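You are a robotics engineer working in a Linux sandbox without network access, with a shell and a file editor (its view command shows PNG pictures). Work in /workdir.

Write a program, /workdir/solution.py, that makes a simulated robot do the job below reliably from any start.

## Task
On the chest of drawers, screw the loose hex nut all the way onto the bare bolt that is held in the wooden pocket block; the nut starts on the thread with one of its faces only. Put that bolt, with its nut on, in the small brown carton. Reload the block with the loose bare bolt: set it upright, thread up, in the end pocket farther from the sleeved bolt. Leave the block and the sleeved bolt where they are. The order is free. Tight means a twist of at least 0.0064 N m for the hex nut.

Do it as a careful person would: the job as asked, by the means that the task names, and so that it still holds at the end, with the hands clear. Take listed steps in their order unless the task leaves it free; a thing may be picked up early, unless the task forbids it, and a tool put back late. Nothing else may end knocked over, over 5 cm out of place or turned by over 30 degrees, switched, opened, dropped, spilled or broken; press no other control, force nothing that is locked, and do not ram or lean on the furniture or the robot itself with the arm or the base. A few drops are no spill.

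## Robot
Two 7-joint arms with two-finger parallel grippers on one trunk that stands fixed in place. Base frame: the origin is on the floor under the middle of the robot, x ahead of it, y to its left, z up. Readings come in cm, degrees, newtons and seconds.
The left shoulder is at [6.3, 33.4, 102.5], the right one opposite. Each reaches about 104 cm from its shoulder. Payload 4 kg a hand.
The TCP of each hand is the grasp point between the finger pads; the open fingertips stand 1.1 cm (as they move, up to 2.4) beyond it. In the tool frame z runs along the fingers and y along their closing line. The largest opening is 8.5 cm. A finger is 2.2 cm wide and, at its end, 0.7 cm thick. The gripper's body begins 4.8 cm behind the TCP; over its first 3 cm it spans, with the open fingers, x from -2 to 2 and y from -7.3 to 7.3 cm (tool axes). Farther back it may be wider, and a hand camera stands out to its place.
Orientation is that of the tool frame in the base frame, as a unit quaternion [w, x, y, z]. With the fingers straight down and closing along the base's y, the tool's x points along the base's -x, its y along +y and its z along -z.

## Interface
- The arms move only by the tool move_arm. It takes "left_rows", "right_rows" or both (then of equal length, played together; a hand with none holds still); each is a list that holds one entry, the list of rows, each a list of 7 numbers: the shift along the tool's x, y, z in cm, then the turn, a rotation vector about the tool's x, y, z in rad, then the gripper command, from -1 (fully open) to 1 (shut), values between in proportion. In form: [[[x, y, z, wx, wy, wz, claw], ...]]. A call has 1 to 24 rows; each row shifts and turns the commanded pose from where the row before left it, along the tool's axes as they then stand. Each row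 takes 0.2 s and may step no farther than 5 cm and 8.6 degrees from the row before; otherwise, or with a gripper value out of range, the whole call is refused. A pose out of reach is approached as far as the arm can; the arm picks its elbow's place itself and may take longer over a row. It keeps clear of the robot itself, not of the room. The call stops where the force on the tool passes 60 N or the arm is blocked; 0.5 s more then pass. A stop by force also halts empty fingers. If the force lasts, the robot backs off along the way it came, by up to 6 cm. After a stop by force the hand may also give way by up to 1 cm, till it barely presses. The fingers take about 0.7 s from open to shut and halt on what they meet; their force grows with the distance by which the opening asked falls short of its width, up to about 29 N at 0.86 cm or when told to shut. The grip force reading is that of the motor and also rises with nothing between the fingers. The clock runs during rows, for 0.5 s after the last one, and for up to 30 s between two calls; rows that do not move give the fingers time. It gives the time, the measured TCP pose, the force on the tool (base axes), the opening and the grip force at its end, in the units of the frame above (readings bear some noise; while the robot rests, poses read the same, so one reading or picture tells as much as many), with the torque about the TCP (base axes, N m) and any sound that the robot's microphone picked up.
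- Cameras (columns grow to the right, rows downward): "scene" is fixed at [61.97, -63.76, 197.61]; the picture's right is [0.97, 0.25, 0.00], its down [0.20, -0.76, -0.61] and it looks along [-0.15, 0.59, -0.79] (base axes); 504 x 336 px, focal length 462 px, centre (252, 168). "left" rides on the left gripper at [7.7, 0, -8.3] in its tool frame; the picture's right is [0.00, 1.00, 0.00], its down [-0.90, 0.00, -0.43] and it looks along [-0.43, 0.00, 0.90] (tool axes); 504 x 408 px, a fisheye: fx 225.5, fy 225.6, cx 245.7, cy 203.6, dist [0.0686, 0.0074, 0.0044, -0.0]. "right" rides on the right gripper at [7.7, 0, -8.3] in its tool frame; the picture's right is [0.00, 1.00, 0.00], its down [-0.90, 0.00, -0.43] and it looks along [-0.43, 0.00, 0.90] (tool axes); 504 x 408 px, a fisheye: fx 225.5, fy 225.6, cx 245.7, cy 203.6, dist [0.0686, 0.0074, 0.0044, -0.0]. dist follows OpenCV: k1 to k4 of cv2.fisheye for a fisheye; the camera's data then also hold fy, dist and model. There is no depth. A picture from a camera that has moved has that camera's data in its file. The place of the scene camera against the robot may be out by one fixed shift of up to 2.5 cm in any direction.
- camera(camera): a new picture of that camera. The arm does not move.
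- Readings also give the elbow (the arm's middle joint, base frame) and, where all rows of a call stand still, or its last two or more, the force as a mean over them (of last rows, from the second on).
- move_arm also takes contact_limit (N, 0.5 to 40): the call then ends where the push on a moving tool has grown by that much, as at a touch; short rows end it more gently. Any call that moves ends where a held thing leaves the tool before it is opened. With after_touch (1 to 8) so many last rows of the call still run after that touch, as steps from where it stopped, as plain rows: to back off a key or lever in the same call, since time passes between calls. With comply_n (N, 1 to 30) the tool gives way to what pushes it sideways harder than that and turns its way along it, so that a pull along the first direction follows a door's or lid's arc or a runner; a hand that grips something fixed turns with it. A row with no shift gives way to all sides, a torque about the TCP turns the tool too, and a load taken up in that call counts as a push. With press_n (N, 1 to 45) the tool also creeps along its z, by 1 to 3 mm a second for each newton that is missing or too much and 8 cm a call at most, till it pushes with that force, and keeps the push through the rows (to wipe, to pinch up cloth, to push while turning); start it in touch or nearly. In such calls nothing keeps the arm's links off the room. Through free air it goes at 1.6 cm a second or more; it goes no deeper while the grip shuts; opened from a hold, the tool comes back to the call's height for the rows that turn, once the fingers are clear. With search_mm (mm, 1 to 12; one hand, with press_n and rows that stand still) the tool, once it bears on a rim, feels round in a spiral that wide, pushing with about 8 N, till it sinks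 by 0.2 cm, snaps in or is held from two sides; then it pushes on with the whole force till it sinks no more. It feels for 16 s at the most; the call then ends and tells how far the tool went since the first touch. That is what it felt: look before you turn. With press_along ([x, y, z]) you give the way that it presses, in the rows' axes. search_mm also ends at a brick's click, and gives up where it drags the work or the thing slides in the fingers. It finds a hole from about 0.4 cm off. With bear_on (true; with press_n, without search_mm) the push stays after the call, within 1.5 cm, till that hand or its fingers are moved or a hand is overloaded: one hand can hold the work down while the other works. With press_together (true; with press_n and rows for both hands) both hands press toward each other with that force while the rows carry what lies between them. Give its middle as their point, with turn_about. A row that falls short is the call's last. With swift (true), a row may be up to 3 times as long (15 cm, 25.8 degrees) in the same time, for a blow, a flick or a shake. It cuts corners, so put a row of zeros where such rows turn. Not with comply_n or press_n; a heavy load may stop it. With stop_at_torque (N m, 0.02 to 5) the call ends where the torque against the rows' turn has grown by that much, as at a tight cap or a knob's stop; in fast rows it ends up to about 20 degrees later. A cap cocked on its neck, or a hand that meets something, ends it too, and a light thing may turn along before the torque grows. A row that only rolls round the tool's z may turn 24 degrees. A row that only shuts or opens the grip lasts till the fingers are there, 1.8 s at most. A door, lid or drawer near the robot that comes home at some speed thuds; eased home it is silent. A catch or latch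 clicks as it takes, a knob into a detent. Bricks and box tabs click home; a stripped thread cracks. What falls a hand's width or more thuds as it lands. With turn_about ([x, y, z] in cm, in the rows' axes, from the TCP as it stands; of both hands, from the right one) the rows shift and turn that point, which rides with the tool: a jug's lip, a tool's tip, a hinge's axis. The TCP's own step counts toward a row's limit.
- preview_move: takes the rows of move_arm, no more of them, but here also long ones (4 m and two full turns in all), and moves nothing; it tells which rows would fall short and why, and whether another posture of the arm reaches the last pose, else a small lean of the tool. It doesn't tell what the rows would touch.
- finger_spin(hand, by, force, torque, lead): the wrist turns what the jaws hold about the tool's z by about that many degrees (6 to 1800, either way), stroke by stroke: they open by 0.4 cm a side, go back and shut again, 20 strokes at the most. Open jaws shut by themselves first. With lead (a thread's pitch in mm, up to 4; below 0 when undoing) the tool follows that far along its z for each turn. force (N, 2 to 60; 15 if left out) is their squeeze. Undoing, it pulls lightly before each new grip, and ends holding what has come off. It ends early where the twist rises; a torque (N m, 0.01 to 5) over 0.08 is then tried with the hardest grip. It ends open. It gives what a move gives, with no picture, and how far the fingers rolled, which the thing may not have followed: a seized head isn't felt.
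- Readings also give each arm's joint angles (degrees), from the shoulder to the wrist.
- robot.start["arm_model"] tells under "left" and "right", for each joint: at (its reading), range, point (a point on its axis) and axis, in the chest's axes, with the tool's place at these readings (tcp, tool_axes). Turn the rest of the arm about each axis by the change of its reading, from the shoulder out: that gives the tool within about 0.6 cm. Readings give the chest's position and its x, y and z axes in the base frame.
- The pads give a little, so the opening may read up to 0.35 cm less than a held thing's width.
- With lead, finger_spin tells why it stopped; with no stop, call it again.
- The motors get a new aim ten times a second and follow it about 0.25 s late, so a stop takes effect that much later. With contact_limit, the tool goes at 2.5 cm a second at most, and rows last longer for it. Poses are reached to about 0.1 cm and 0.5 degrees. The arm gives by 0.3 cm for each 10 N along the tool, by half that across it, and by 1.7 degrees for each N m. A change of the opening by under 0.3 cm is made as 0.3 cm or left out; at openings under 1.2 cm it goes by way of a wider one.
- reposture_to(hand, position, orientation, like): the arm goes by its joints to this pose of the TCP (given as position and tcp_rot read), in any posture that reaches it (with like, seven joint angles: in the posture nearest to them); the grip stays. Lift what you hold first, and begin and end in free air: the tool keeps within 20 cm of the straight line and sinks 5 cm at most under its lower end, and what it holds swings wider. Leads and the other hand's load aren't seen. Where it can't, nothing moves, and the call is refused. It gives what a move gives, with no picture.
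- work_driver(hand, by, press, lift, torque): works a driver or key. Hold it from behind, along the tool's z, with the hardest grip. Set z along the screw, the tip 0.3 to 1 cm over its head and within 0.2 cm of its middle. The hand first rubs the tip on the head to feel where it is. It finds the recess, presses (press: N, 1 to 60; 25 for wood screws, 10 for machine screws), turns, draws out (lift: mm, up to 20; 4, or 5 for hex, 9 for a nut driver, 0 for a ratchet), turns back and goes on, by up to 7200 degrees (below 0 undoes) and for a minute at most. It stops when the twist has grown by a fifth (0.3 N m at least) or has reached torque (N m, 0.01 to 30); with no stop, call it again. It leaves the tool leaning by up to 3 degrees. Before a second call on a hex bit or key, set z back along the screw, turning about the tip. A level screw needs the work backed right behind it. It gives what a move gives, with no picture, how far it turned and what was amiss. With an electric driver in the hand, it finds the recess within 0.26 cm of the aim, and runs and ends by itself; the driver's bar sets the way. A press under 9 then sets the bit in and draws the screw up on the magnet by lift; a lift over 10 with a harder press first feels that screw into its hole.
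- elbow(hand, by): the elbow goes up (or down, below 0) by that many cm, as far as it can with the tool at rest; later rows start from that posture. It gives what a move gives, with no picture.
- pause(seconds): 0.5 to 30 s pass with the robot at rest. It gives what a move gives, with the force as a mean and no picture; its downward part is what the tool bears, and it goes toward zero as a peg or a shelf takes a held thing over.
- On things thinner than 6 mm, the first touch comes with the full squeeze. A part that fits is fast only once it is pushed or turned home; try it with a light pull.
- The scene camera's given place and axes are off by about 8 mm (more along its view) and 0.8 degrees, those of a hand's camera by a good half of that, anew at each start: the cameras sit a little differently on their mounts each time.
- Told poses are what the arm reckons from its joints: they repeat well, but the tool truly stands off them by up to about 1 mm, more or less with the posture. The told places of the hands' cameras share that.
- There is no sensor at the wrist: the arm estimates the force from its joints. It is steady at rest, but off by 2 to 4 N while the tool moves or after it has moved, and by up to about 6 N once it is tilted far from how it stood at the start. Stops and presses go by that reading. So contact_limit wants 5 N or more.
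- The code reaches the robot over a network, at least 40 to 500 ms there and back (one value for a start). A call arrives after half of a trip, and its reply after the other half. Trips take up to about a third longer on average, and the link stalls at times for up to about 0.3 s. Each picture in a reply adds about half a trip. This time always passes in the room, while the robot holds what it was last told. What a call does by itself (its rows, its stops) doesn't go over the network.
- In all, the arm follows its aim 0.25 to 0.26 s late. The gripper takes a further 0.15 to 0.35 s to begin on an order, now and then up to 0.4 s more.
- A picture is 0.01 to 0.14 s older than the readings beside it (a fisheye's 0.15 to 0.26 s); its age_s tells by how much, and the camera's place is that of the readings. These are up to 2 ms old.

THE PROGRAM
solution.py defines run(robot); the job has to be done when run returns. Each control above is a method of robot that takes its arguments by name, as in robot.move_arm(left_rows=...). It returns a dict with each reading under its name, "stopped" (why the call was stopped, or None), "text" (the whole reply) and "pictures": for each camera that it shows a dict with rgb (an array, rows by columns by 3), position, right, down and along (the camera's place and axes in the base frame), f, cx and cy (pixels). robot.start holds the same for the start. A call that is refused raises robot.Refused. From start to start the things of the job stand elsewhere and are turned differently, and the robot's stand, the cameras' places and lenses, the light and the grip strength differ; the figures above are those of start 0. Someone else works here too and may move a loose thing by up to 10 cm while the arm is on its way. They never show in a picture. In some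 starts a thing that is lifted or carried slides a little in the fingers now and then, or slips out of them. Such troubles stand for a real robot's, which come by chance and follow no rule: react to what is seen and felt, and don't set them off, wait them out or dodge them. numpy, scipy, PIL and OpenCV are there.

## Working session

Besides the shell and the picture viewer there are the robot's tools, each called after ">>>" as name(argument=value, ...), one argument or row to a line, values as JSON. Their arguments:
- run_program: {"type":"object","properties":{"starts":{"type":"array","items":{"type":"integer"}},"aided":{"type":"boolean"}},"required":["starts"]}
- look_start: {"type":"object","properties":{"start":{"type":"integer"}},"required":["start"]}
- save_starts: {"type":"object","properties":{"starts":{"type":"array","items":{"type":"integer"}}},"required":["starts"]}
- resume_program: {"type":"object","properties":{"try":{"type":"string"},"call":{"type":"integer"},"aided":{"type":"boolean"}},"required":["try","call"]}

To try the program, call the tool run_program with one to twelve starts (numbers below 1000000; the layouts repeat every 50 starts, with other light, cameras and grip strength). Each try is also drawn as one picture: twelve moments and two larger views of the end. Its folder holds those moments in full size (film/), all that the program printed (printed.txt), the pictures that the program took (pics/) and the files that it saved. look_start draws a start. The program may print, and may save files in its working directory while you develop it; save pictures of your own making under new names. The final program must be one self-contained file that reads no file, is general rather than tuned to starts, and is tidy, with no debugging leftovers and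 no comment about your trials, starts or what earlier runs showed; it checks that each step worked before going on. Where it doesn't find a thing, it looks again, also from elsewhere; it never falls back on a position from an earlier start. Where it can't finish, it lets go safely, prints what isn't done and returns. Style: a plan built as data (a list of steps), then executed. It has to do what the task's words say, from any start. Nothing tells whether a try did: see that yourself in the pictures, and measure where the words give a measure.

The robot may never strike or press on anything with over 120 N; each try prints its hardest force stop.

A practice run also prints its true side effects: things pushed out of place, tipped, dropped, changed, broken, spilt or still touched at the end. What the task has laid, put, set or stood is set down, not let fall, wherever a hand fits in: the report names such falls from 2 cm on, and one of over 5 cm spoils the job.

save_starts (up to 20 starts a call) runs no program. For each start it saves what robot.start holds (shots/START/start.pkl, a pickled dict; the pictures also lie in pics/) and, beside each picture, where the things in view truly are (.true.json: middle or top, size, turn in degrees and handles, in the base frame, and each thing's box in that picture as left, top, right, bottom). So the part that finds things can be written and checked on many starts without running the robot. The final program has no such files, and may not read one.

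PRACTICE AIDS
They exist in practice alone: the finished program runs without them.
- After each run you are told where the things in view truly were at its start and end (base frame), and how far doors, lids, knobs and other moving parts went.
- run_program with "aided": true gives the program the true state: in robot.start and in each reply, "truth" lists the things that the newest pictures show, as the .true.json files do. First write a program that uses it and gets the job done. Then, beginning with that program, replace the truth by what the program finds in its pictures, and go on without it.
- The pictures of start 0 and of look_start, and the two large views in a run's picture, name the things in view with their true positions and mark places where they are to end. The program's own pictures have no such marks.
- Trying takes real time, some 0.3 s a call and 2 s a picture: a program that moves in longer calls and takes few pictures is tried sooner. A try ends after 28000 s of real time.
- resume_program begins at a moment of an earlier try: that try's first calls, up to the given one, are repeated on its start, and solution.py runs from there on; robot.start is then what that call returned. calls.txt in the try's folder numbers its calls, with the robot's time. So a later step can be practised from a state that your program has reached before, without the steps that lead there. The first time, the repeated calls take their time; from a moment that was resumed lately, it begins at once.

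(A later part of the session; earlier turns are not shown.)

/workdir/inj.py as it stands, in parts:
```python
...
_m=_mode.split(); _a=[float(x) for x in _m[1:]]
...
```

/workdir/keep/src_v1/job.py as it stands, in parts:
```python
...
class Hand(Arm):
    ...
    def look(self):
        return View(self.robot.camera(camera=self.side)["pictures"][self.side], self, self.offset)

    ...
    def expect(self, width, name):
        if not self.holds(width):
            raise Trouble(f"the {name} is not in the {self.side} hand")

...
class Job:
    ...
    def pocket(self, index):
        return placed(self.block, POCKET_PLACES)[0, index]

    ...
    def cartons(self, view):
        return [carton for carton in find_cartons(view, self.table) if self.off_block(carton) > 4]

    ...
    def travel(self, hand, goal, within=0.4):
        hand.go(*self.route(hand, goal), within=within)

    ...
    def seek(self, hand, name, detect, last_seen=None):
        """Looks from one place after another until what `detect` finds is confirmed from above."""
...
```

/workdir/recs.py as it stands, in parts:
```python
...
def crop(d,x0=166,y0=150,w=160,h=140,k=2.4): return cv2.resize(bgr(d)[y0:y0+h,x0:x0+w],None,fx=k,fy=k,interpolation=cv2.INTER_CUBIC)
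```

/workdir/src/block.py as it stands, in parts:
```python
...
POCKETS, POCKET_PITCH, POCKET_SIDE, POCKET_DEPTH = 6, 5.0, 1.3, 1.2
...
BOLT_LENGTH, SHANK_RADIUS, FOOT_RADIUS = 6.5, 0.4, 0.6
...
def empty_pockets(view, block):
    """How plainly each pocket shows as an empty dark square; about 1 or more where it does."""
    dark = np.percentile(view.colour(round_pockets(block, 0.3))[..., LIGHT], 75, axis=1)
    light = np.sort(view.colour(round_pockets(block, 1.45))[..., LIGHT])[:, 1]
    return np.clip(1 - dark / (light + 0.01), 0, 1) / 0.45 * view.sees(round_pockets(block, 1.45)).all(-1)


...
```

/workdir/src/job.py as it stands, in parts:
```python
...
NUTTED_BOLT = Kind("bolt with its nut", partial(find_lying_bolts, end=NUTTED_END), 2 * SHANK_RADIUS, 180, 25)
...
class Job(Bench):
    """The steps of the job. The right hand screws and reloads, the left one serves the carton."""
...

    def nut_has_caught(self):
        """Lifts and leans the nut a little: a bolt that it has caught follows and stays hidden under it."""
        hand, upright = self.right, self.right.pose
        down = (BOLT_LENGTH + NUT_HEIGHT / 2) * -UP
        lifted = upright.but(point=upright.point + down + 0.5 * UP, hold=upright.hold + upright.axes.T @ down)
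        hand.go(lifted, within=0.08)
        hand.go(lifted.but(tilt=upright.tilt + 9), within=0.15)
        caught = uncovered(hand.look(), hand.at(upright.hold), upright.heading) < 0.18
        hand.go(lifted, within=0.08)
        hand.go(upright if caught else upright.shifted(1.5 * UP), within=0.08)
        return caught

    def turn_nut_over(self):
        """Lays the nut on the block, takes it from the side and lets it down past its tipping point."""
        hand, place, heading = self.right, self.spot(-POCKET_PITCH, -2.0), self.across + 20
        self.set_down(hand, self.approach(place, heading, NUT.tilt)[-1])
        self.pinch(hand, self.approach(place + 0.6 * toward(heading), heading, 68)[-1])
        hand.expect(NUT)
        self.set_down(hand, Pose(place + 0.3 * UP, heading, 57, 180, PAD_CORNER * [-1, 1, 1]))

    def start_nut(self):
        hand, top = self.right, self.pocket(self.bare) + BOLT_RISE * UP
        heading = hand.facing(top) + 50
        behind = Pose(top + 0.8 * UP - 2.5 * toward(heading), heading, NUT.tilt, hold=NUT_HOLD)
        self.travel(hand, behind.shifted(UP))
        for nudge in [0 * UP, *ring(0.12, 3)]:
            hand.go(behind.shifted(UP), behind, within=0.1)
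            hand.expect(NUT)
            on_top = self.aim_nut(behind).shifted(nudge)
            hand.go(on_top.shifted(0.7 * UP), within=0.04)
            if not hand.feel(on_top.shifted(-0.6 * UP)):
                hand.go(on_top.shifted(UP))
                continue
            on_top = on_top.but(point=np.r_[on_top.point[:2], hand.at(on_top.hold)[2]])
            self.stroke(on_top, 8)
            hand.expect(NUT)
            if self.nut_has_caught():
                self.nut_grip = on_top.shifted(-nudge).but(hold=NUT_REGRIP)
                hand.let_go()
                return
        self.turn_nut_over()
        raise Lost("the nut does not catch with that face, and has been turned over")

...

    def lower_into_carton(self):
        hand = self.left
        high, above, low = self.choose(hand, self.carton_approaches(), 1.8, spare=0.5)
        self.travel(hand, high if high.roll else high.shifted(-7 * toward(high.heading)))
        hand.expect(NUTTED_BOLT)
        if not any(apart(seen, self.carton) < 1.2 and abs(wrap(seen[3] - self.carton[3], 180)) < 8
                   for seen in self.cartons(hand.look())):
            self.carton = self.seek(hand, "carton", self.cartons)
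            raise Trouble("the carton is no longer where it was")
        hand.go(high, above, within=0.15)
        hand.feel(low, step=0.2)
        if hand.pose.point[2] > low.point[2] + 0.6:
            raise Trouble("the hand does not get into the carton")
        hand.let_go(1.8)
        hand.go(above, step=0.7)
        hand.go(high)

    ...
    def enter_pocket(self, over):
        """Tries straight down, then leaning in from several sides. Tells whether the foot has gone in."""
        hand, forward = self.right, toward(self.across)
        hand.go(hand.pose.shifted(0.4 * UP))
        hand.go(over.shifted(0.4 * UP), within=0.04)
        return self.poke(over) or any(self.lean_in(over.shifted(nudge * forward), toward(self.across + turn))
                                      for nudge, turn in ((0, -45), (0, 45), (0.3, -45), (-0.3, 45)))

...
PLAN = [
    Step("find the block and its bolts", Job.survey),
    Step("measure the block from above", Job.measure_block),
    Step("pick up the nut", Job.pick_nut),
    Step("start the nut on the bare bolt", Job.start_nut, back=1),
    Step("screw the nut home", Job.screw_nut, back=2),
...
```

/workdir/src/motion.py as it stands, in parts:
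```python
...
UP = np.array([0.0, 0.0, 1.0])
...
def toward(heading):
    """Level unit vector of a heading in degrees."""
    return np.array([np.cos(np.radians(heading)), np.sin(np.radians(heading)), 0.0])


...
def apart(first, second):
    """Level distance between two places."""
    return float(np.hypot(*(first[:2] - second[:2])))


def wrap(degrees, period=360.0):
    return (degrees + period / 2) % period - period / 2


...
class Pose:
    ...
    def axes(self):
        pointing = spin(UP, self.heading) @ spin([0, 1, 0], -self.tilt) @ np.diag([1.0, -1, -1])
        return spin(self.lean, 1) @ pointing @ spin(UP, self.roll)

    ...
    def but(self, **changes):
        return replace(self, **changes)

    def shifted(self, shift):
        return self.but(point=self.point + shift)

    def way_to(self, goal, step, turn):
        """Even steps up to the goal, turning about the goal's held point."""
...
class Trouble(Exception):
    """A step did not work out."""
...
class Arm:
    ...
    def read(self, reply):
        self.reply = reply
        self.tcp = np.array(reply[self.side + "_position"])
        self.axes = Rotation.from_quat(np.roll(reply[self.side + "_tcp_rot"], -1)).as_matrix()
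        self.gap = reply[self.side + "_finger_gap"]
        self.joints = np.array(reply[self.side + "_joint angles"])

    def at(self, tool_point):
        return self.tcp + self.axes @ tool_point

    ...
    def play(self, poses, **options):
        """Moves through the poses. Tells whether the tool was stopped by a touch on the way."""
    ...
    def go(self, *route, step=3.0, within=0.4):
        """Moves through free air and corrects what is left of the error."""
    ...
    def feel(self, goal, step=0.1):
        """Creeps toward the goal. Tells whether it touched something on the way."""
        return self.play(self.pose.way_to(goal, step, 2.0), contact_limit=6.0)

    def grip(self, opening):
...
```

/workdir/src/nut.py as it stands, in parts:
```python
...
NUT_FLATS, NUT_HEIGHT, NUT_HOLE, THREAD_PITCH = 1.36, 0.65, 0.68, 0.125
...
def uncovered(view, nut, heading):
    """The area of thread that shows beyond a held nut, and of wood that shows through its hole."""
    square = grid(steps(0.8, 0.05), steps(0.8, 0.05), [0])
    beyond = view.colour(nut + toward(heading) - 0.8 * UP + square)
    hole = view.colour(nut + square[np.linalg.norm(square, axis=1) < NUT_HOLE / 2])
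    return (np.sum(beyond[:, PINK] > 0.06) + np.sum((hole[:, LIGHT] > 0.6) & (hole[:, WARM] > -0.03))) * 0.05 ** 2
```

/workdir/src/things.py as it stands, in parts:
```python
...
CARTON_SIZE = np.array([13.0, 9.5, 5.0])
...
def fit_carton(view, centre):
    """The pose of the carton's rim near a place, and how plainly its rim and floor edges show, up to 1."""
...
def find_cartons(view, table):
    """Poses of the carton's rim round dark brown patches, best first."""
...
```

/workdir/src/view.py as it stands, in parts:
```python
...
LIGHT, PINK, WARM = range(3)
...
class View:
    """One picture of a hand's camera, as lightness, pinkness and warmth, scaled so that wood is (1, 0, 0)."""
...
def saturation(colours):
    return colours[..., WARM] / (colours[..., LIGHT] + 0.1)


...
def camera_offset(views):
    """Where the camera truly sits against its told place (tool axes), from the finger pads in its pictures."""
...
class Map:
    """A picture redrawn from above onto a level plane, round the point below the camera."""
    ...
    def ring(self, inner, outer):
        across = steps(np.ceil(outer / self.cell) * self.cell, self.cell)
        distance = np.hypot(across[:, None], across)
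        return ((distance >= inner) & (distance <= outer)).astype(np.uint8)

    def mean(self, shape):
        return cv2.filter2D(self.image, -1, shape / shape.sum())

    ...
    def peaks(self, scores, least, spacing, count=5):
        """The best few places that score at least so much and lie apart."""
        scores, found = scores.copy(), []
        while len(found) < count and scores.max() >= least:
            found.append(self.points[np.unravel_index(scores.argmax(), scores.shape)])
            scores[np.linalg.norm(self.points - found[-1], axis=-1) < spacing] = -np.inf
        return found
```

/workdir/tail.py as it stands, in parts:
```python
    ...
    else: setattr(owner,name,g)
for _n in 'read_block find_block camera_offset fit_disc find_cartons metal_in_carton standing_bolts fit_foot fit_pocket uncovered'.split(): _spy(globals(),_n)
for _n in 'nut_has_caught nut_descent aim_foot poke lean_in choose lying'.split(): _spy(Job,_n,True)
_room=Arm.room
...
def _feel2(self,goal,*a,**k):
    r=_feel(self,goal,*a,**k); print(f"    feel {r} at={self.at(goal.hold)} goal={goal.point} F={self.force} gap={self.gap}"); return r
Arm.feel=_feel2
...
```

>>> resume_program(
  try="031_start657",
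  call=31,
  aided=true,
)

```text
start 657: the program ran to its end; ended at 54 s after 1 calls; force stops 0; side effects: nut is still touched; picture: runs/033_start657/film.png
truly, at the start (base frame, cm): cone bolt middle [68.2, -7.4, 99.4], turned 135.0 degrees; small carton middle [70.1, 23.3, 97.5], turned 98.0 degrees; cone bolt middle [62.5, -16.5, 95.5], turned -45.0 degrees; first pocket of the block top [68.2, -7.4, 96.2], turned 135.0 degrees; flat washer middle [57.6, 3.2, 102.1], turned -165.0 degrees; expansion sleeve middle [57.6, 3.2, 99.5], turned -165.0 degrees; pocket block middle [59.4, 1.4, 96.2], turned 135.0 degrees
truly, at the end (base frame, cm): cone bolt middle [68.2, -7.5, 99.4], turned 135.0 degrees; small carton middle [70.1, 23.3, 97.5], turned 98.0 degrees; cone bolt middle [62.5, -16.5, 95.5], turned -45.0 degrees; first pocket of the block top [68.2, -7.4, 96.2], turned 135.0 degrees; hex nut middle [68.2, -7.5, 102.9], turned 73.0 degrees; flat washer middle [57.6, 3.2, 102.0], turned -165.0 degrees; pocket block middle [59.4, 1.4, 96.2], turned 135.0 degrees; expansion sleeve middle [57.6, 3.2, 99.5], turned -165.0 degrees; sleeved and washered bolt middle [57.6, 3.2, 99.4], turned -165.0 degrees; desk fan speed dial middle [87.3, -21.4, 99.7], turned to 0.0 degrees (shut 0.0, open 120.0); top chest drawer middle [71.3, -6.5, 81.0], slid to 0.0 (shut 0.0, open 34.3); desk fan middle [93.0, -17.4, 114.9], turned -55.0 degrees; desk fan cord middle [90.2, 4.1, 96.7]; desk fan vanes middle [89.6, -19.8, 121.5], turned to 0.0 degrees (shut 0.0, open 180.0); desk fan plug middle [87.5, 16.9, 109.0], turned -45.0 degrees
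truly, parts that move: desk fan speed dial turns from 0 (shut) to 120 (open) degrees: 0 at the start, 0 to 0 on the way, 0 at the end; top chest drawer slides from 0 (shut) to 343 (open) mm: 0 at the start, 0 to 0 on the way, 0 at the end; desk fan vanes turns from 0 (shut) to 180 (open) degrees: 0 at the start, 0 to 0 on the way, 0 at the end
{'right_position': [68.03, -8.06, 105.25], 'right_tcp_rot': [-0.156, 0.776, 0.573, 0.212], 'right_force': [1.6, 0.0, 5.9], 'right_moment': [-0.05, 0.11, 0.24], 'right_finger_gap': 1.36, 'right_gripper_force': 25.8, 'right_joint angles': [-4.3, 43.8, -34.0, 54.4, -1.9, 68.7, 55.4], 'right_elbow': [34.69, -35.79, 133.11]} None
['clock: 54.2']
cone bolt [68.2, -7.5, 99.4] 135.0 0
cone bolt [62.5, -16.5, 95.5] -45.0 92
hex nut [68.2, -7.5, 102.9] 73.0 1
pocket block [59.4, 1.4, 96.2] 135.0 0
```

>>> resume_program(
  try="031_start657",
  call=25,
  aided=true,
)

```text
start 657: the program ran to its end; ended at 46 s after 1 calls; force stops 0; side effects: nut is still touched; picture: runs/034_start657/film.png
truly, at the start (base frame, cm): cone bolt middle [68.2, -7.4, 99.4], turned 135.0 degrees; small carton middle [70.1, 23.3, 97.5], turned 98.0 degrees; cone bolt middle [62.5, -16.5, 95.5], turned -45.0 degrees; first pocket of the block top [68.2, -7.4, 96.2], turned 135.0 degrees; flat washer middle [57.6, 3.2, 102.1], turned -165.0 degrees; expansion sleeve middle [57.6, 3.2, 99.5], turned -165.0 degrees; pocket block middle [59.4, 1.4, 96.2], turned 135.0 degrees
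truly, at the end (base frame, cm): cone bolt middle [68.2, -7.4, 99.4], turned 135.0 degrees; small carton middle [70.1, 23.3, 97.5], turned 98.0 degrees; cone bolt middle [62.5, -16.5, 95.5], turned -45.0 degrees; first pocket of the block top [68.2, -7.4, 96.2], turned 135.0 degrees; hex nut middle [67.4, -9.8, 103.6], turned 73.0 degrees; flat washer middle [57.6, 3.2, 102.1], turned -165.0 degrees; pocket block middle [59.4, 1.4, 96.2], turned 135.0 degrees; expansion sleeve middle [57.6, 3.2, 99.5], turned -165.0 degrees; sleeved and washered bolt middle [57.6, 3.2, 99.4], turned -165.0 degrees; desk fan speed dial middle [87.3, -21.4, 99.7], turned to 0.0 degrees (shut 0.0, open 120.0); top chest drawer middle [71.3, -6.5, 81.0], slid to 0.0 (shut 0.0, open 34.3); desk fan middle [93.0, -17.4, 114.9], turned -55.0 degrees; desk fan cord middle [90.2, 4.1, 96.7]; desk fan vanes middle [89.6, -19.8, 121.5], turned to 0.0 degrees (shut 0.0, open 180.0); desk fan plug middle [87.5, 16.9, 109.0], turned -45.0 degrees
truly, parts that move: top chest drawer slides from 0 (shut) to 343 (open) mm: 0 at the start, 0 to 0 on the way, 0 at the end; desk fan speed dial turns from 0 (shut) to 120 (open) degrees: 0 at the start, 0 to 0 on the way, 0 at the end; desk fan vanes turns from 0 (shut) to 180 (open) degrees: 0 at the start, 0 to 0 on the way, 0 at the end; second chest drawer slides from 0 (shut) to 343 (open) mm: 0 at the start, 0 to 0 on the way, 0 at the end
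{'right_position': [67.21, -10.34, 105.9], 'right_tcp_rot': [-0.154, 0.777, 0.575, 0.205], 'right_force': [2.6, 2.4, -1.2], 'right_mean force': [2.86, 2.37, -1.25], 'right_moment': [-0.27, 0.22, 0.29], 'right_finger_gap': 1.36, 'right_gripper_force': 25.3, 'right_joint angles': [-6.8, 42.3, -34.5, 55.8, -2.2, 70.1, 56.7], 'right_elbow': [33.81, -37.01, 133.89]} None
['clock: 45.5']
cone bolt [68.2, -7.4, 99.4] 135.0 0
cone bolt [62.5, -16.5, 95.5] -45.0 92
hex nut [67.4, -9.8, 103.6] 73.0 0
pocket block [59.4, 1.4, 96.2] 135.0 0
```

```bash
cd /workdir && cp keep/solution_030.py solution.py
```

```text
(no output)
```

```bash
cd /workdir && awk '{d=$2-p; p=$2; if(NR>=168) printf "%s:%.1f%s ", $1,d,substr($4,1,1)}' runs/031_start659/calls.txt; echo; ls runs/031_start659/pics | grep png | tail -22 | tr '\n' ' '; echo; ls runs/031_start650/pics | grep left.png | tr '\n' ' '; echo;  awk '{d=$2-p; p=$2; if(NR>=125 && NR<175) printf "%s:%.1f%s ", $1,d,substr($4,1,1)}' runs/031_start650/calls.txt; echo; grep -h "feel" runs/029_*/log.txt | awk '{print $2}' | sort | uniq -c;  grep -h "feel False" runs/029_*/log.txt runs/027_*/log.txt| head -30
```

```text
168:1.5m 169:1.4m 170:1.4m 171:1.5m 172:1.2m 173:1.6m 174:5.3m 175:5.0m 176:5.0m 177:1.3m 178:0.2c 179:1.1m 180:1.4m 181:3.1m 182:1.1m 183:2.0m 184:1.5m 185:1.6m 186:1.6m 187:2.1m 188:1.4m 189:1.6m 190:2.0m 191:5.1m 192:1.2m 193:1.8m 194:1.0m 195:2.1m 196:1.4m 197:1.4m 198:1.5m 199:1.6m 200:2.0m 201:5.1m 202:2.0m 203:1.8m 204:1.0m 205:2.8m 206:1.4m 207:1.5m 208:1.4m 209:1.6m 210:2.1m 211:5.0m 212:1.2m 213:2.0m 214:5.1m 215:5.1m 216:1.4m 217:4.2m 218:1.2m 219:1.1m 220:1.4m 221:3.7m 222:2.4r 223:0.9m 224:0.1c 225:4.7m 226:0.1c 227:3.0m 228:0.2c 229:4.0m 230:0.2c 231:2.8m 232:3.7m 233:1.0m 234:1.5m 235:1.2m 236:1.6m 237:5.1m 238:5.1m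 239:5.0m 240:1.8m 241:0.1c 242:1.1m 243:1.4m 244:1.5m 245:1.4m 246:1.4m 247:4.7m 248:1.8m 249:1.2m 250:5.1m 251:4.4m 252:0.2c 253:1.1m 254:3.8m 255:1.6r 
015_right.png 018_right.png 020_right.png 033_right.png 045_right.png 162_left.png 164_left.png 166_left.png 177_left.png 187_left.png 192_right.png 194_right.png 197_right.png 199_right.png 201_right.png 217_right.png 266_right.png 269_right.png 271_right.png 273_right.png 285_right.png 297_right.png 
000_left.png 170_left.png 172_left.png 174_left.png 184_left.png 185_left.png 189_left.png 191_left.png 199_left.png 209_left.png 
125:1.6m 126:1.5m 127:5.1m 128:1.1m 129:1.6m 130:0.9m 131:1.2m 132:3.9m 133:4.9r 134:3.2m 135:0.3c 136:2.1m 137:0.2c 138:2.6m 139:0.3c 140:1.6m 141:4.3m 142:2.3m 143:1.4m 144:1.7m 145:1.6m 146:5.6m 147:4.4m 148:0.2c 149:1.1c 150:6.4m 151:4.3m 152:0.3c 153:3.3m 154:0.2c 155:1.9m 156:2.5m 157:1.0r 158:5.7m 159:5.1m 160:1.9m 161:0.3c 162:3.0m 163:5.1m 164:1.4m 165:1.3m 166:2.6m 167:1.5m 168:5.3m 169:5.1m 170:0.3c 171:1.5m 172:2.5m 173:1.7r 174:4.5m 
     28 False
     82 True
    feel False at=[63.37 24.64 97.21] goal=[63.43 24.62 97.19] F=[ 0.1 -0.1  0. ] gap=0.78
    feel False at=[ 71.76 -10.82  96.18] goal=[ 71.72 -10.93  95.85] F=[-1.5 -2.   1.1] gap=0.78
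    feel False at=[50.32 27.99 97.31] goal=[50.26 27.99 97.23] F=[ 1.5 -0.2 -1.6] gap=0.76
    feel False at=[ 57.85 -10.99  97.31] goal=[ 57.9  -11.02  97.28] F=[-1.8  0.5  2.2] gap=0.76
    feel False at=[ 58.65 -11.03  96.24] goal=[ 58.63 -11.01  95.89] F=[-3.  -2.6  7.2] gap=0.76
    feel False at=[60.1  23.76 97.12] goal=[60.1  23.77 97.2 ] F=[-2.8 -0.9  2.1] gap=0.75
    feel False at=[ 65.05 -10.95  97.2 ] goal=[ 65.03 -10.94  97.25] F=[-4.4  0.1  0.1] gap=0.75
    feel False at=[ 65.85 -10.93  96.19] goal=[ 65.76 -10.95  95.99] F=[-5.4 -0.7  3.3] gap=0.75
    feel False at=[63.55 14.53 97.31] goal=[63.51 14.57 97.29] F=[ 0.8  0.8 -0.3] gap=0.76
    feel False at=[ 61.39 -14.74  97.31] goal=[ 61.32 -14.76  97.34] F=[-0.8  1.6  0.6] gap=0.76
    feel False at=[63.87 16.81 97.29] goal=[63.9  16.77 97.24] F=[1.2 1.7 0.6] gap=0.76
    feel False at=[ 68.49 -14.34  97.28] goal=[ 68.55 -14.42  97.29] F=[-0.9  0.3 -0.6] gap=0.76
    feel False at=[ 69.39 -14.46  96.24] goal=[ 69.28 -14.42  95.96] F=[-1.6 -0.3  1.9] gap=0.76
    feel False at=[64.92 28.94 97.18] goal=[64.95 28.88 97.21] F=[0.  2.5 0.4] gap=0.76
    feel False at=[64.97 -3.82 97.3 ] goal=[64.95 -3.86 97.26] F=[-1.5  0.8  1.4] gap=0.76
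    feel False at=[65.69 -3.75 96.21] goal=[65.68 -3.87 96.  ] F=[-1.5  2.   4.1] gap=0.76
    feel False at=[53.81 20.08 97.09] goal=[53.77 20.16 97.04] F=[-1.8 -0.7  1.2] gap=0.76
    feel False at=[ 68.26 -14.55  96.16] goal=[ 68.19 -14.65  95.72] F=[-0.7  0.1  2.8] gap=0.76
    feel False at=[68.47 13.54 97.23] goal=[68.44 13.6  97.16] F=[-0.7 -1.5  2.9] gap=0.78
    feel False at=[ 64.73 -17.74  96.14] goal=[ 64.67 -17.79  95.83] F=[-2.8 -0.8  3. ] gap=0.78
    feel False at=[61.99 26.87 97.26] goal=[61.96 26.92 97.2 ] F=[-0.2  0.3  2.4] gap=0.75
    feel False at=[68.54 -7.46 97.28] goal=[68.51 -7.46 97.25] F=[ 0.2 -3.3  2.9] gap=0.75
    feel False at=[69.25 -7.41 96.21] goal=[69.24 -7.46 95.92] F=[-1.  -0.6  6.2] gap=0.75
    feel False at=[74.75 16.32 97.27] goal=[74.77 16.31 97.25] F=[ 0.9  0.9 -0.4] gap=0.75
    feel False at=[68.18 -7.34 96.26] goal=[68.2  -7.34 95.99] F=[ 2.1 -0.6  0.6] gap=0.75
    feel False at=[64.74 16.33 97.31] goal=[64.69 16.32 97.23] F=[-0.1  1.3  2.7] gap=0.78
    feel False at=[64.25 21.81 97.19] goal=[64.22 21.77 97.21] F=[ 0.9  1.2 -1.2] gap=0.75
    feel False at=[61.5 -7.6 97.3] goal=[61.44 -7.54 97.26] F=[-1.2  0.4  3.5] gap=0.75
    feel False at=[55.92 16.49 97.24] goal=[55.86 16.48 97.23] F=[ 0.7  1.4 -1.3] gap=0.76
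    feel False at=[ 68.42 -14.46  97.23] goal=[ 68.42 -14.45  97.28] F=[ 1.3 -0.7 -0.7] gap=0.76
```

```bash
cd /workdir && python - <<'E'
from PIL import Image,ImageDraw
out=Image.new('RGB',(1400,1140))
for i,(d,n,box) in enumerate([('031_start659','217_right',(150,100,342,256)),('031_start659','285_right',(150,100,342,256)),('031_start650','184_left',(0,0,504,408)),('031_start650','185_left',(0,0,504,408))]):
    im=Image.open(f'runs/{d}/pics/{n}.png').convert('RGB').crop(box).resize((700,570),Image.BICUBIC)
    ImageDraw.Draw(im).text((4,4),d+n,fill=(255,255,0)); out.paste(im,(700*(i%2),570*(i//2)))
out.save('v659.png')
E
```

```text
(no output)
```

View /workdir/v659.png

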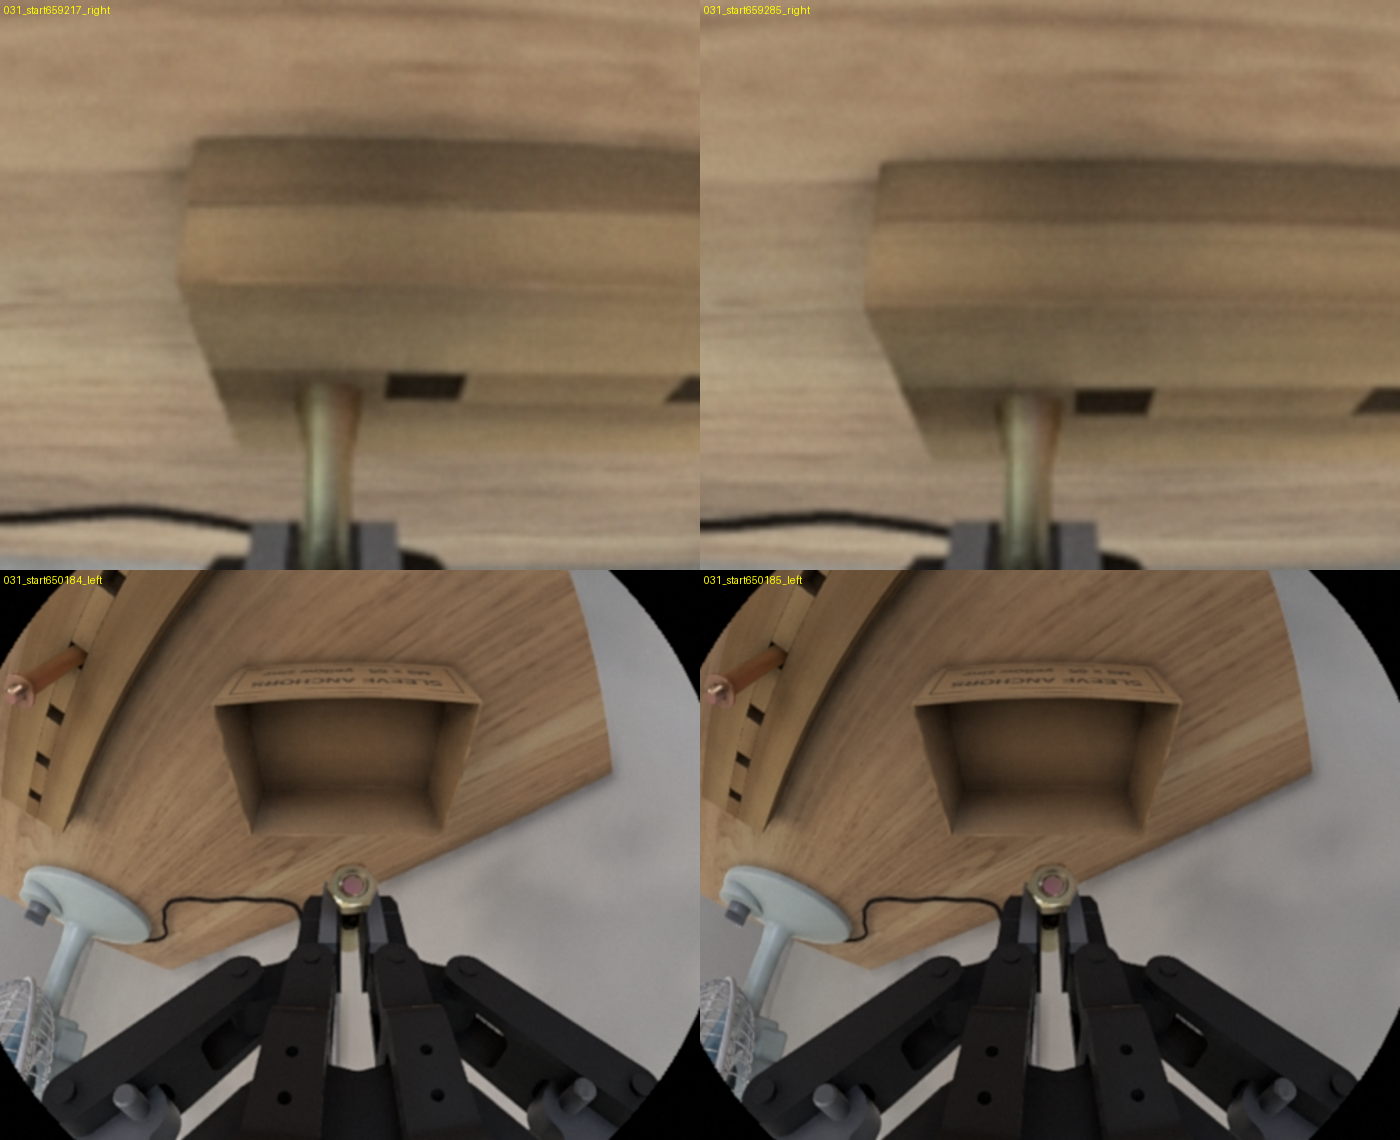

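```bash
cd /workdir && python - <<'E'
import re
p='src/motion.py'; s=open(p).read()
old='''        """Creeps toward the goal. Tells whether it touched something on the way."""
        return self.play(self.pose.way_to(goal, step, 2.0), contact_limit=6.0)
'''
new='''        """Creeps toward the goal. Tells whether it touched something: it was stopped, or is held short of the goal."""
        if not self.play(self.pose.way_to(goal, step, 2.0), contact_limit=6.0):
            if np.linalg.norm(self.at(goal.hold) - goal.point) < 0.3:
                return False
            self.pose = goal.but(point=self.at(goal.hold))
        return True
'''
assert old in s; open(p,'w').write(s.replace(old,new))
p='src/job.py'; s=open(p).read()
old=s[s.index('    def nut_has_caught(self):'):s.index('    def turn_nut_over(self):')]
new='''    def nut_has_caught(self):
        """Lifts and leans the nut a little: a bolt that it has caught follows and stays hidden under it."""
        hand, upright = self.right, self.right.pose
        down = (BOLT_LENGTH + NUT_HEIGHT / 2) * -UP
        foot = upright.but(point=upright.point + down, hold=upright.hold + upright.axes.T @ down)
        lifted = foot.shifted(0.5 * UP)
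        hand.go(lifted, within=0.08)
        hand.go(lifted.but(tilt=upright.tilt + 9), within=0.15)
        hidden = uncovered(hand.look(), hand.at(upright.hold), upright.heading) < 0.18
        hand.go(lifted, within=0.08)
        if not hidden:
            return self.bolt_comes_along(foot.shifted(POCKET_DEPTH * UP))
        hand.go(upright, within=0.08)
        return True

    def bolt_comes_along(self, over):
        """Lifts the nut clear and looks into the pocket. A bolt that hangs from the nut is stood back in it."""
        hand, clear = self.right, over.shifted(0.6 * UP)
        hand.go(clear, clear.shifted(-2.5 * toward(over.heading)), step=0.5, within=0.15)
        if empty_pockets(hand.look(), self.block)[self.bare] < 0.9:
            return False
        if not self.enter_pocket(over):
            raise Trouble("the bolt does not go back into its pocket")
        return True

'''
s=s.replace(old,new)
s=s.replace("if not hand.feel(on_top.shifted(-0.6 * UP)):\n                hand.go(on_top.shifted(UP))","if not hand.feel(on_top.shifted(-UP)):\n                hand.go(on_top.shifted(UP))")
open(p,'w').write(s)
p='tail.py'; s=open(p).read()
s=s.replace("F={self.force}","F={self.reply[self.side+'_force']}").replace("'nut_has_caught nut_descent","'nut_has_caught bolt_comes_along nut_descent").replace("fit_pocket uncovered'","fit_pocket uncovered empty_pockets'")
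open(p,'w').write(s)
E
cat inj.py mk.py | head -80; cat > t37.py <<'E'
import sys,json,glob,pickle,numpy as np
from types import SimpleNamespace as NS
from PIL import Image
from src.job import *
def load(path,gap,offset=np.zeros(3)):
    j=json.load(open(path+'.json')); pic={k:(np.array(v) if isinstance(v,list) else v) for k,v in j.items()}; pic['rgb']=np.array(Image.open(path+'.png').convert('RGB'))
    cam=np.array([pic['right'],pic['down'],pic['along']]).T
    intool=np.array([[0,1,0],[-.9,0,-.43],[-.43,0,.9]]).T; intool=intool/np.linalg.norm(intool,axis=0)
    ax=cam@intool.T; tcp=pic['position']-ax@np.array([7.7,0,-8.3])
    return View(pic,NS(tcp=tcp,axes=ax,gap=gap),offset)
if __name__=='__main__':
    d='runs/031_start650/pics/'
    off=camera_offset([load(d+'170_left',8.5),load(d+'172_left',2.55)]); print(off)
    for n,g in (('174',2.55),('184',.76),('185',.76),('189',.76),('191',.76),('199',.76)):
        v=load(d+n+'_left',g,off)
        plane = Map(v, 95 + CARTON_SIZE[2], 0.4, 40.0)
        patch = plane.mean(plane.ring(0, 4.0))
        lik = np.minimum(saturation(patch) / 0.06, (0.9 - patch[..., LIGHT]) / 0.15) * plane.clear(2.0)
        print(n,[(np.round(p[:2],1).tolist(),np.round(fit_carton(v,p)[0],1).tolist(),round(fit_carton(v,p)[1],2)) for p in plane.peaks(lik,0.3,6.0,3)])
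E
python t37.py
```

```text
# ---- practice only: mishaps caused on purpose
import os as _os
_start=int(_os.getcwd().split('start')[-1]); _rng=np.random.default_rng(_start); _mode=MODES[_start]
print('MODE',_mode)
def _short_screw(job):
    for d in (0,.04): job.turn_nut(d,8)
def _swap(goal,action):
    i=[s.goal for s in PLAN].index(goal); PLAN[i]=_timed(replace(PLAN[i],action=action))
def _once(goal,pre,orig):
    done=[]
    def act(job):
        if not done: done.append(1); print('  INJECT',_mode); pre(job); print('  INJECTED')
        orig(job)
    _swap(goal,act)
def _drop(hand,job,u,v,z):
    p=hand.pose; job.travel(hand,p.but(point=np.r_[job.spot(u,v)[:2],job.table+z],heading=hand.facing(job.spot(u,v))+_rng.uniform(-20,20),hold=np.zeros(3)))
    hand.grip(2.0); hand.grip(0)
def _lay(job,kind,u,v,turn):
    h=job.right; t=job.seek(h,kind.name,partial(job.lying,kind)); g=job.choose(h,job.approaches(h,t,min(kind.period,180),[20,0],180))[-1]
    job.travel(h,g.shifted(3.2*UP)); job.pinch(h,g); job.set_down(h,job.approach(job.spot(u,v),g.heading+turn,g.tilt)[-1]); job.clear_hands()
if not _mode.startswith(('full','boltdrop')): _swap('screw the nut home',_short_screw)
_m=_mode.split(); _a=[float(x) for x in _m[1:]]
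if _m[0]=='nutdrop': _once('start the nut on the bare bolt',lambda j:_drop(j.right,j,*_a),Job.start_nut)
if _m[0]=='flip': _once('start the nut on the bare bolt',lambda j:j.turn_nut_over(),Job.start_nut)
if _m[0]=='nutlay': _once('pick up the nut',lambda j:_lay(j,NUT,*_a),Job.pick_nut)
if _m[0]=='boltdrop': _once('lay the bolt in the carton',lambda j:_drop(j.left,j,*_a),Job.lay_bolt)
if _m[0]=='loosedrop': _once('stand the loose bolt in the end pocket',lambda j:_drop(j.right,j,*_a),Job.stand_bolt)
if _m[0]=='looselay': _once('pick up the loose bolt',lambda j:_lay(j,LOOSE_BOLT,*_a),Job.pick_loose_bolt)
if _m[0] in('nutdrop','flip','nutlay'): del PLAN[5:-1]
if _m[0]=='boltdrop': del PLAN[8:-1]
def _belief(j): j.block=j.block+[_a[0],_a[1],0,_a[2]]
if _m[0]=='belief':
    _once('start the nut on the bare bolt',_belief,Job.start_nut); _once('measure the empty end pocket',_belief,Job.measure_pocket)
import sys,subprocess
modes=eval(sys.argv[1])
open('/workdir/tail_i.py','w').write(open('/workdir/tail.py').read()+f'\nMODES={modes!r}\n'+open('/workdir/inj.py').read())
subprocess.run(['python','/workdir/build.py','tail_i.py']); print(list(modes))
[-0.6225 -0.3225  0.195 ]
174 [([56.1, 21.2], [57.1, 19.3, 100.0, -84.5], 0.81), ([56.5, 15.2], [57.2, 18.5, 100.0, -82.5], 0.73), ([53.3, 5.6], [50.2, 2.6, 100.0, -11.0], 0.5)]
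184 [([55.9, 21.2], [56.3, 19.1, 100.0, -82.0], 0.59), ([49.1, 8.4], [51.8, 8.0, 100.0, 79.5], 0.47), ([56.3, 15.2], [57.8, 18.6, 100.0, -9.0], 0.48)]
185 [([55.9, 21.6], [56.2, 19.1, 100.0, -83.5], 0.61), ([56.3, 15.6], [56.4, 19.1, 100.0, -83.0], 0.6), ([49.1, 8.4], [51.3, 8.3, 100.0, 81.5], 0.46)]
189 [([56.1, 21.3], [57.1, 19.3, 100.0, -85.0], 0.78), ([56.5, 15.3], [57.1, 19.0, 100.0, -85.0], 0.77), ([53.7, 4.1], [51.4, 0.8, 100.0, -46.0], 0.51)]
191 [([56.4, 21.6], [57.2, 19.3, 100.0, -85.0], 0.83), ([56.8, 15.6], [57.2, 19.3, 100.0, -85.0], 0.83), ([53.2, 5.6], [49.8, 2.6, 100.0, 52.5], 0.48)]
199 [([56.1, 21.2], [57.1, 19.2, 100.0, -85.0], 0.7), ([49.3, 8.0], [51.7, 8.1, 100.0, 80.0], 0.49), ([56.5, 15.2], [59.0, 18.4, 100.0, 6.0], 0.53)]
```

```bash
cd /workdir && cat > t38.py <<'E'
from t37 import *
out=[]
for f in sorted(glob.glob('runs/02[79]_*/rec_*lower_into_carton*.pkl')):
    r=pickle.load(open(f,'rb')); v=View(r['pic'],NS(tcp=r['tcp'],axes=r['axes'],gap=r['gap']),r['offset']); c=r['carton']
    s,p=fit_carton(v,c); far=[fit_carton(v,c+[dx,dy,0,0]) for dx,dy in ((0,-9),(-7,6),(2.5,0),(0,5))]
    out.append((f.split('/')[1],p,apart(s,c),wrap(s[3]-c[3],180),[ (round(q,2),round(apart(t,c+[dx,dy,0,0]),1)) for (t,q),(dx,dy) in zip(far,((0,-9),(-7,6),(2.5,0),(0,5)))]))
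for d in sorted(glob.glob('runs/03[01]_*')):
    L=sorted(x[:-4] for x in glob.glob(d+'/pics/*_left.png'))[1:]
    if len(L)<5: continue
    off=camera_offset([load(L[0],8.5),load(L[1],2.55)])
    cs=find_cartons(load(L[-1],1.8,off),95.0)
    if not cs: print(d,'none in last'); continue
    c=cs[0]; s,p=fit_carton(load(L[-2],.76,off),c); out.append((d.split('/')[1],p,apart(s,c),wrap(s[3]-c[3],180),''))
out.sort(key=lambda o:o[1]); 
for o in out[:8]: print(o[0],np.round(o[1:4],2),o[4])
print(len(out),'max apart',np.round(sorted(o[2] for o in out)[-6:],2),'yaw',np.round(sorted(abs(o[3]) for o in out)[-6:],1))
print('moved, least distance',sorted((d,q) for o in out for q,d in o[4])[:8])
E
python t38.py
```

```text
027_start436 [ 0.57  1.28 -2.  ] [(0.52, 3.6), (0.55, 4.2), (0.66, 2.8), (0.59, 3.9)]
031_start661 [ 0.66  3.36 21.5 ] 
027_start448 [ 0.67  0.31 -1.  ] [(0.52, 4.3), (0.43, 4.4), (0.67, 2.8), (0.62, 1.4)]
031_start655 [0.68 0.14 1.  ] 
030_start624 [0.68 0.09 1.  ] 
030_start614 [ 0.69  0.35 -2.  ] 
027_start439 [0.69 0.34 0.5 ] [(0.46, 3.6), (0.5, 4.7), (0.69, 2.6), (0.63, 1.2)]
031_start662 [0.7  0.14 2.  ] 
46 max apart [0.39 0.39 0.44 0.46 1.28 3.36] yaw [ 2.   2.   2.   2.   2.5 21.5]
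moved, least distance [(0.8, 0.41), (1.0, 0.52), (1.2, 0.63), (1.3, 0.49), (1.4, 0.62), (1.5, 0.52), (1.5, 0.57), (1.6, 0.46)]
```

```bash
cd /workdir && diff -r keep/src_029 src -x __pycache__ | head -70; python - <<'E'
p='src/job.py'; s=open(p).read()
old=s[s.index("        if not any(apart(seen, self.carton) < 1.2"):s.index("        hand.go(high, above, within=0.15)")]
new='''        if not any(map(self.carton_stays, self.cartons(hand.look()))):
            seen = self.seek(hand, "carton", self.cartons, self.carton)
            if not self.carton_stays(seen):
                self.carton = seen
                raise Trouble("the carton is no longer where it was")
            self.travel(hand, high)
            hand.expect(NUTTED_BOLT)
'''
s=s.replace(old,new)
s=s.replace('''    def lower_into_carton(self):
''','''    def carton_stays(self, seen):
        return apart(seen, self.carton) < 1.2 and abs(wrap(seen[3] - self.carton[3], 180)) < 8

    def lower_into_carton(self):
''')
open(p,'w').write(s)
s=open('inj.py').read()
if 'falsemiss' not in s:
    s+='''
if _m[0]=='falsemiss':
    _unc=uncovered; _cnt=[]
    def uncovered(*a):
        r=_unc(*a); _cnt.append(1); return 1.0 if len(_cnt)==1 else r
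    del PLAN[5:-1]
if _m[0]=='fullblind':
    _cs=Job.carton_stays; _cn=[]
    def _cs2(self,seen): return _cs(self,seen) and self.left.pose.roll==0
    Job.carton_stays=_cs2
'''
    open('inj.py','w').write(s)
E
python mk.py "{657:'full',659:'full',650:'fullblind',701:'falsemiss',709:'falsemiss',727:'falsemiss',718:'falsemiss',731:'flip',710:'flip'}"
```

```text
diff -r -x __pycache__ keep/src_029/job.py src/job.py
76c76,77
<         lifted = upright.but(point=upright.point + down + 0.5 * UP, hold=upright.hold + upright.axes.T @ down)
---
>         foot = upright.but(point=upright.point + down, hold=upright.hold + upright.axes.T @ down)
>         lifted = foot.shifted(0.5 * UP)
79c80
<         caught = uncovered(hand.look(), hand.at(upright.hold), upright.heading) < 0.18
---
>         hidden = uncovered(hand.look(), hand.at(upright.hold), upright.heading) < 0.18
81,82c82,95
<         hand.go(upright if caught else upright.shifted(1.5 * UP), within=0.08)
<         return caught
---
>         if not hidden:
>             return self.bolt_comes_along(foot.shifted(POCKET_DEPTH * UP))
>         hand.go(upright, within=0.08)
>         return True
> 
>     def bolt_comes_along(self, over):
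>         """Lifts the nut clear and looks into the pocket. A bolt that hangs from the nut is stood back in it."""
>         hand, clear = self.right, over.shifted(0.6 * UP)
>         hand.go(clear, clear.shifted(-2.5 * toward(over.heading)), step=0.5, within=0.15)
>         if empty_pockets(hand.look(), self.block)[self.bare] < 0.9:
>             return False
>         if not self.enter_pocket(over):
>             raise Trouble("the bolt does not go back into its pocket")
>         return True
102c115
<             if not hand.feel(on_top.shifted(-0.6 * UP)):
---
>             if not hand.feel(on_top.shifted(-UP)):
diff -r -x __pycache__ keep/src_029/motion.py src/motion.py
108d107
<         self.force = np.array(reply[self.side + "_force"])
190,191c189,194
<         """Creeps toward the goal. Tells whether it touched something on the way."""
<         return self.play(self.pose.way_to(goal, step, 2.0), contact_limit=6.0)
---
>         """Creeps toward the goal. Tells whether it touched something: it was stopped, or is held short of the goal."""
>         if not self.play(self.pose.way_to(goal, step, 2.0), contact_limit=6.0):
>             if np.linalg.norm(self.at(goal.hold) - goal.point) < 0.3:
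>                 return False
>             self.pose = goal.but(point=self.at(goal.hold))
>         return True
1465 lines
[657, 659, 650, 701, 709, 727, 718, 731, 710]
```

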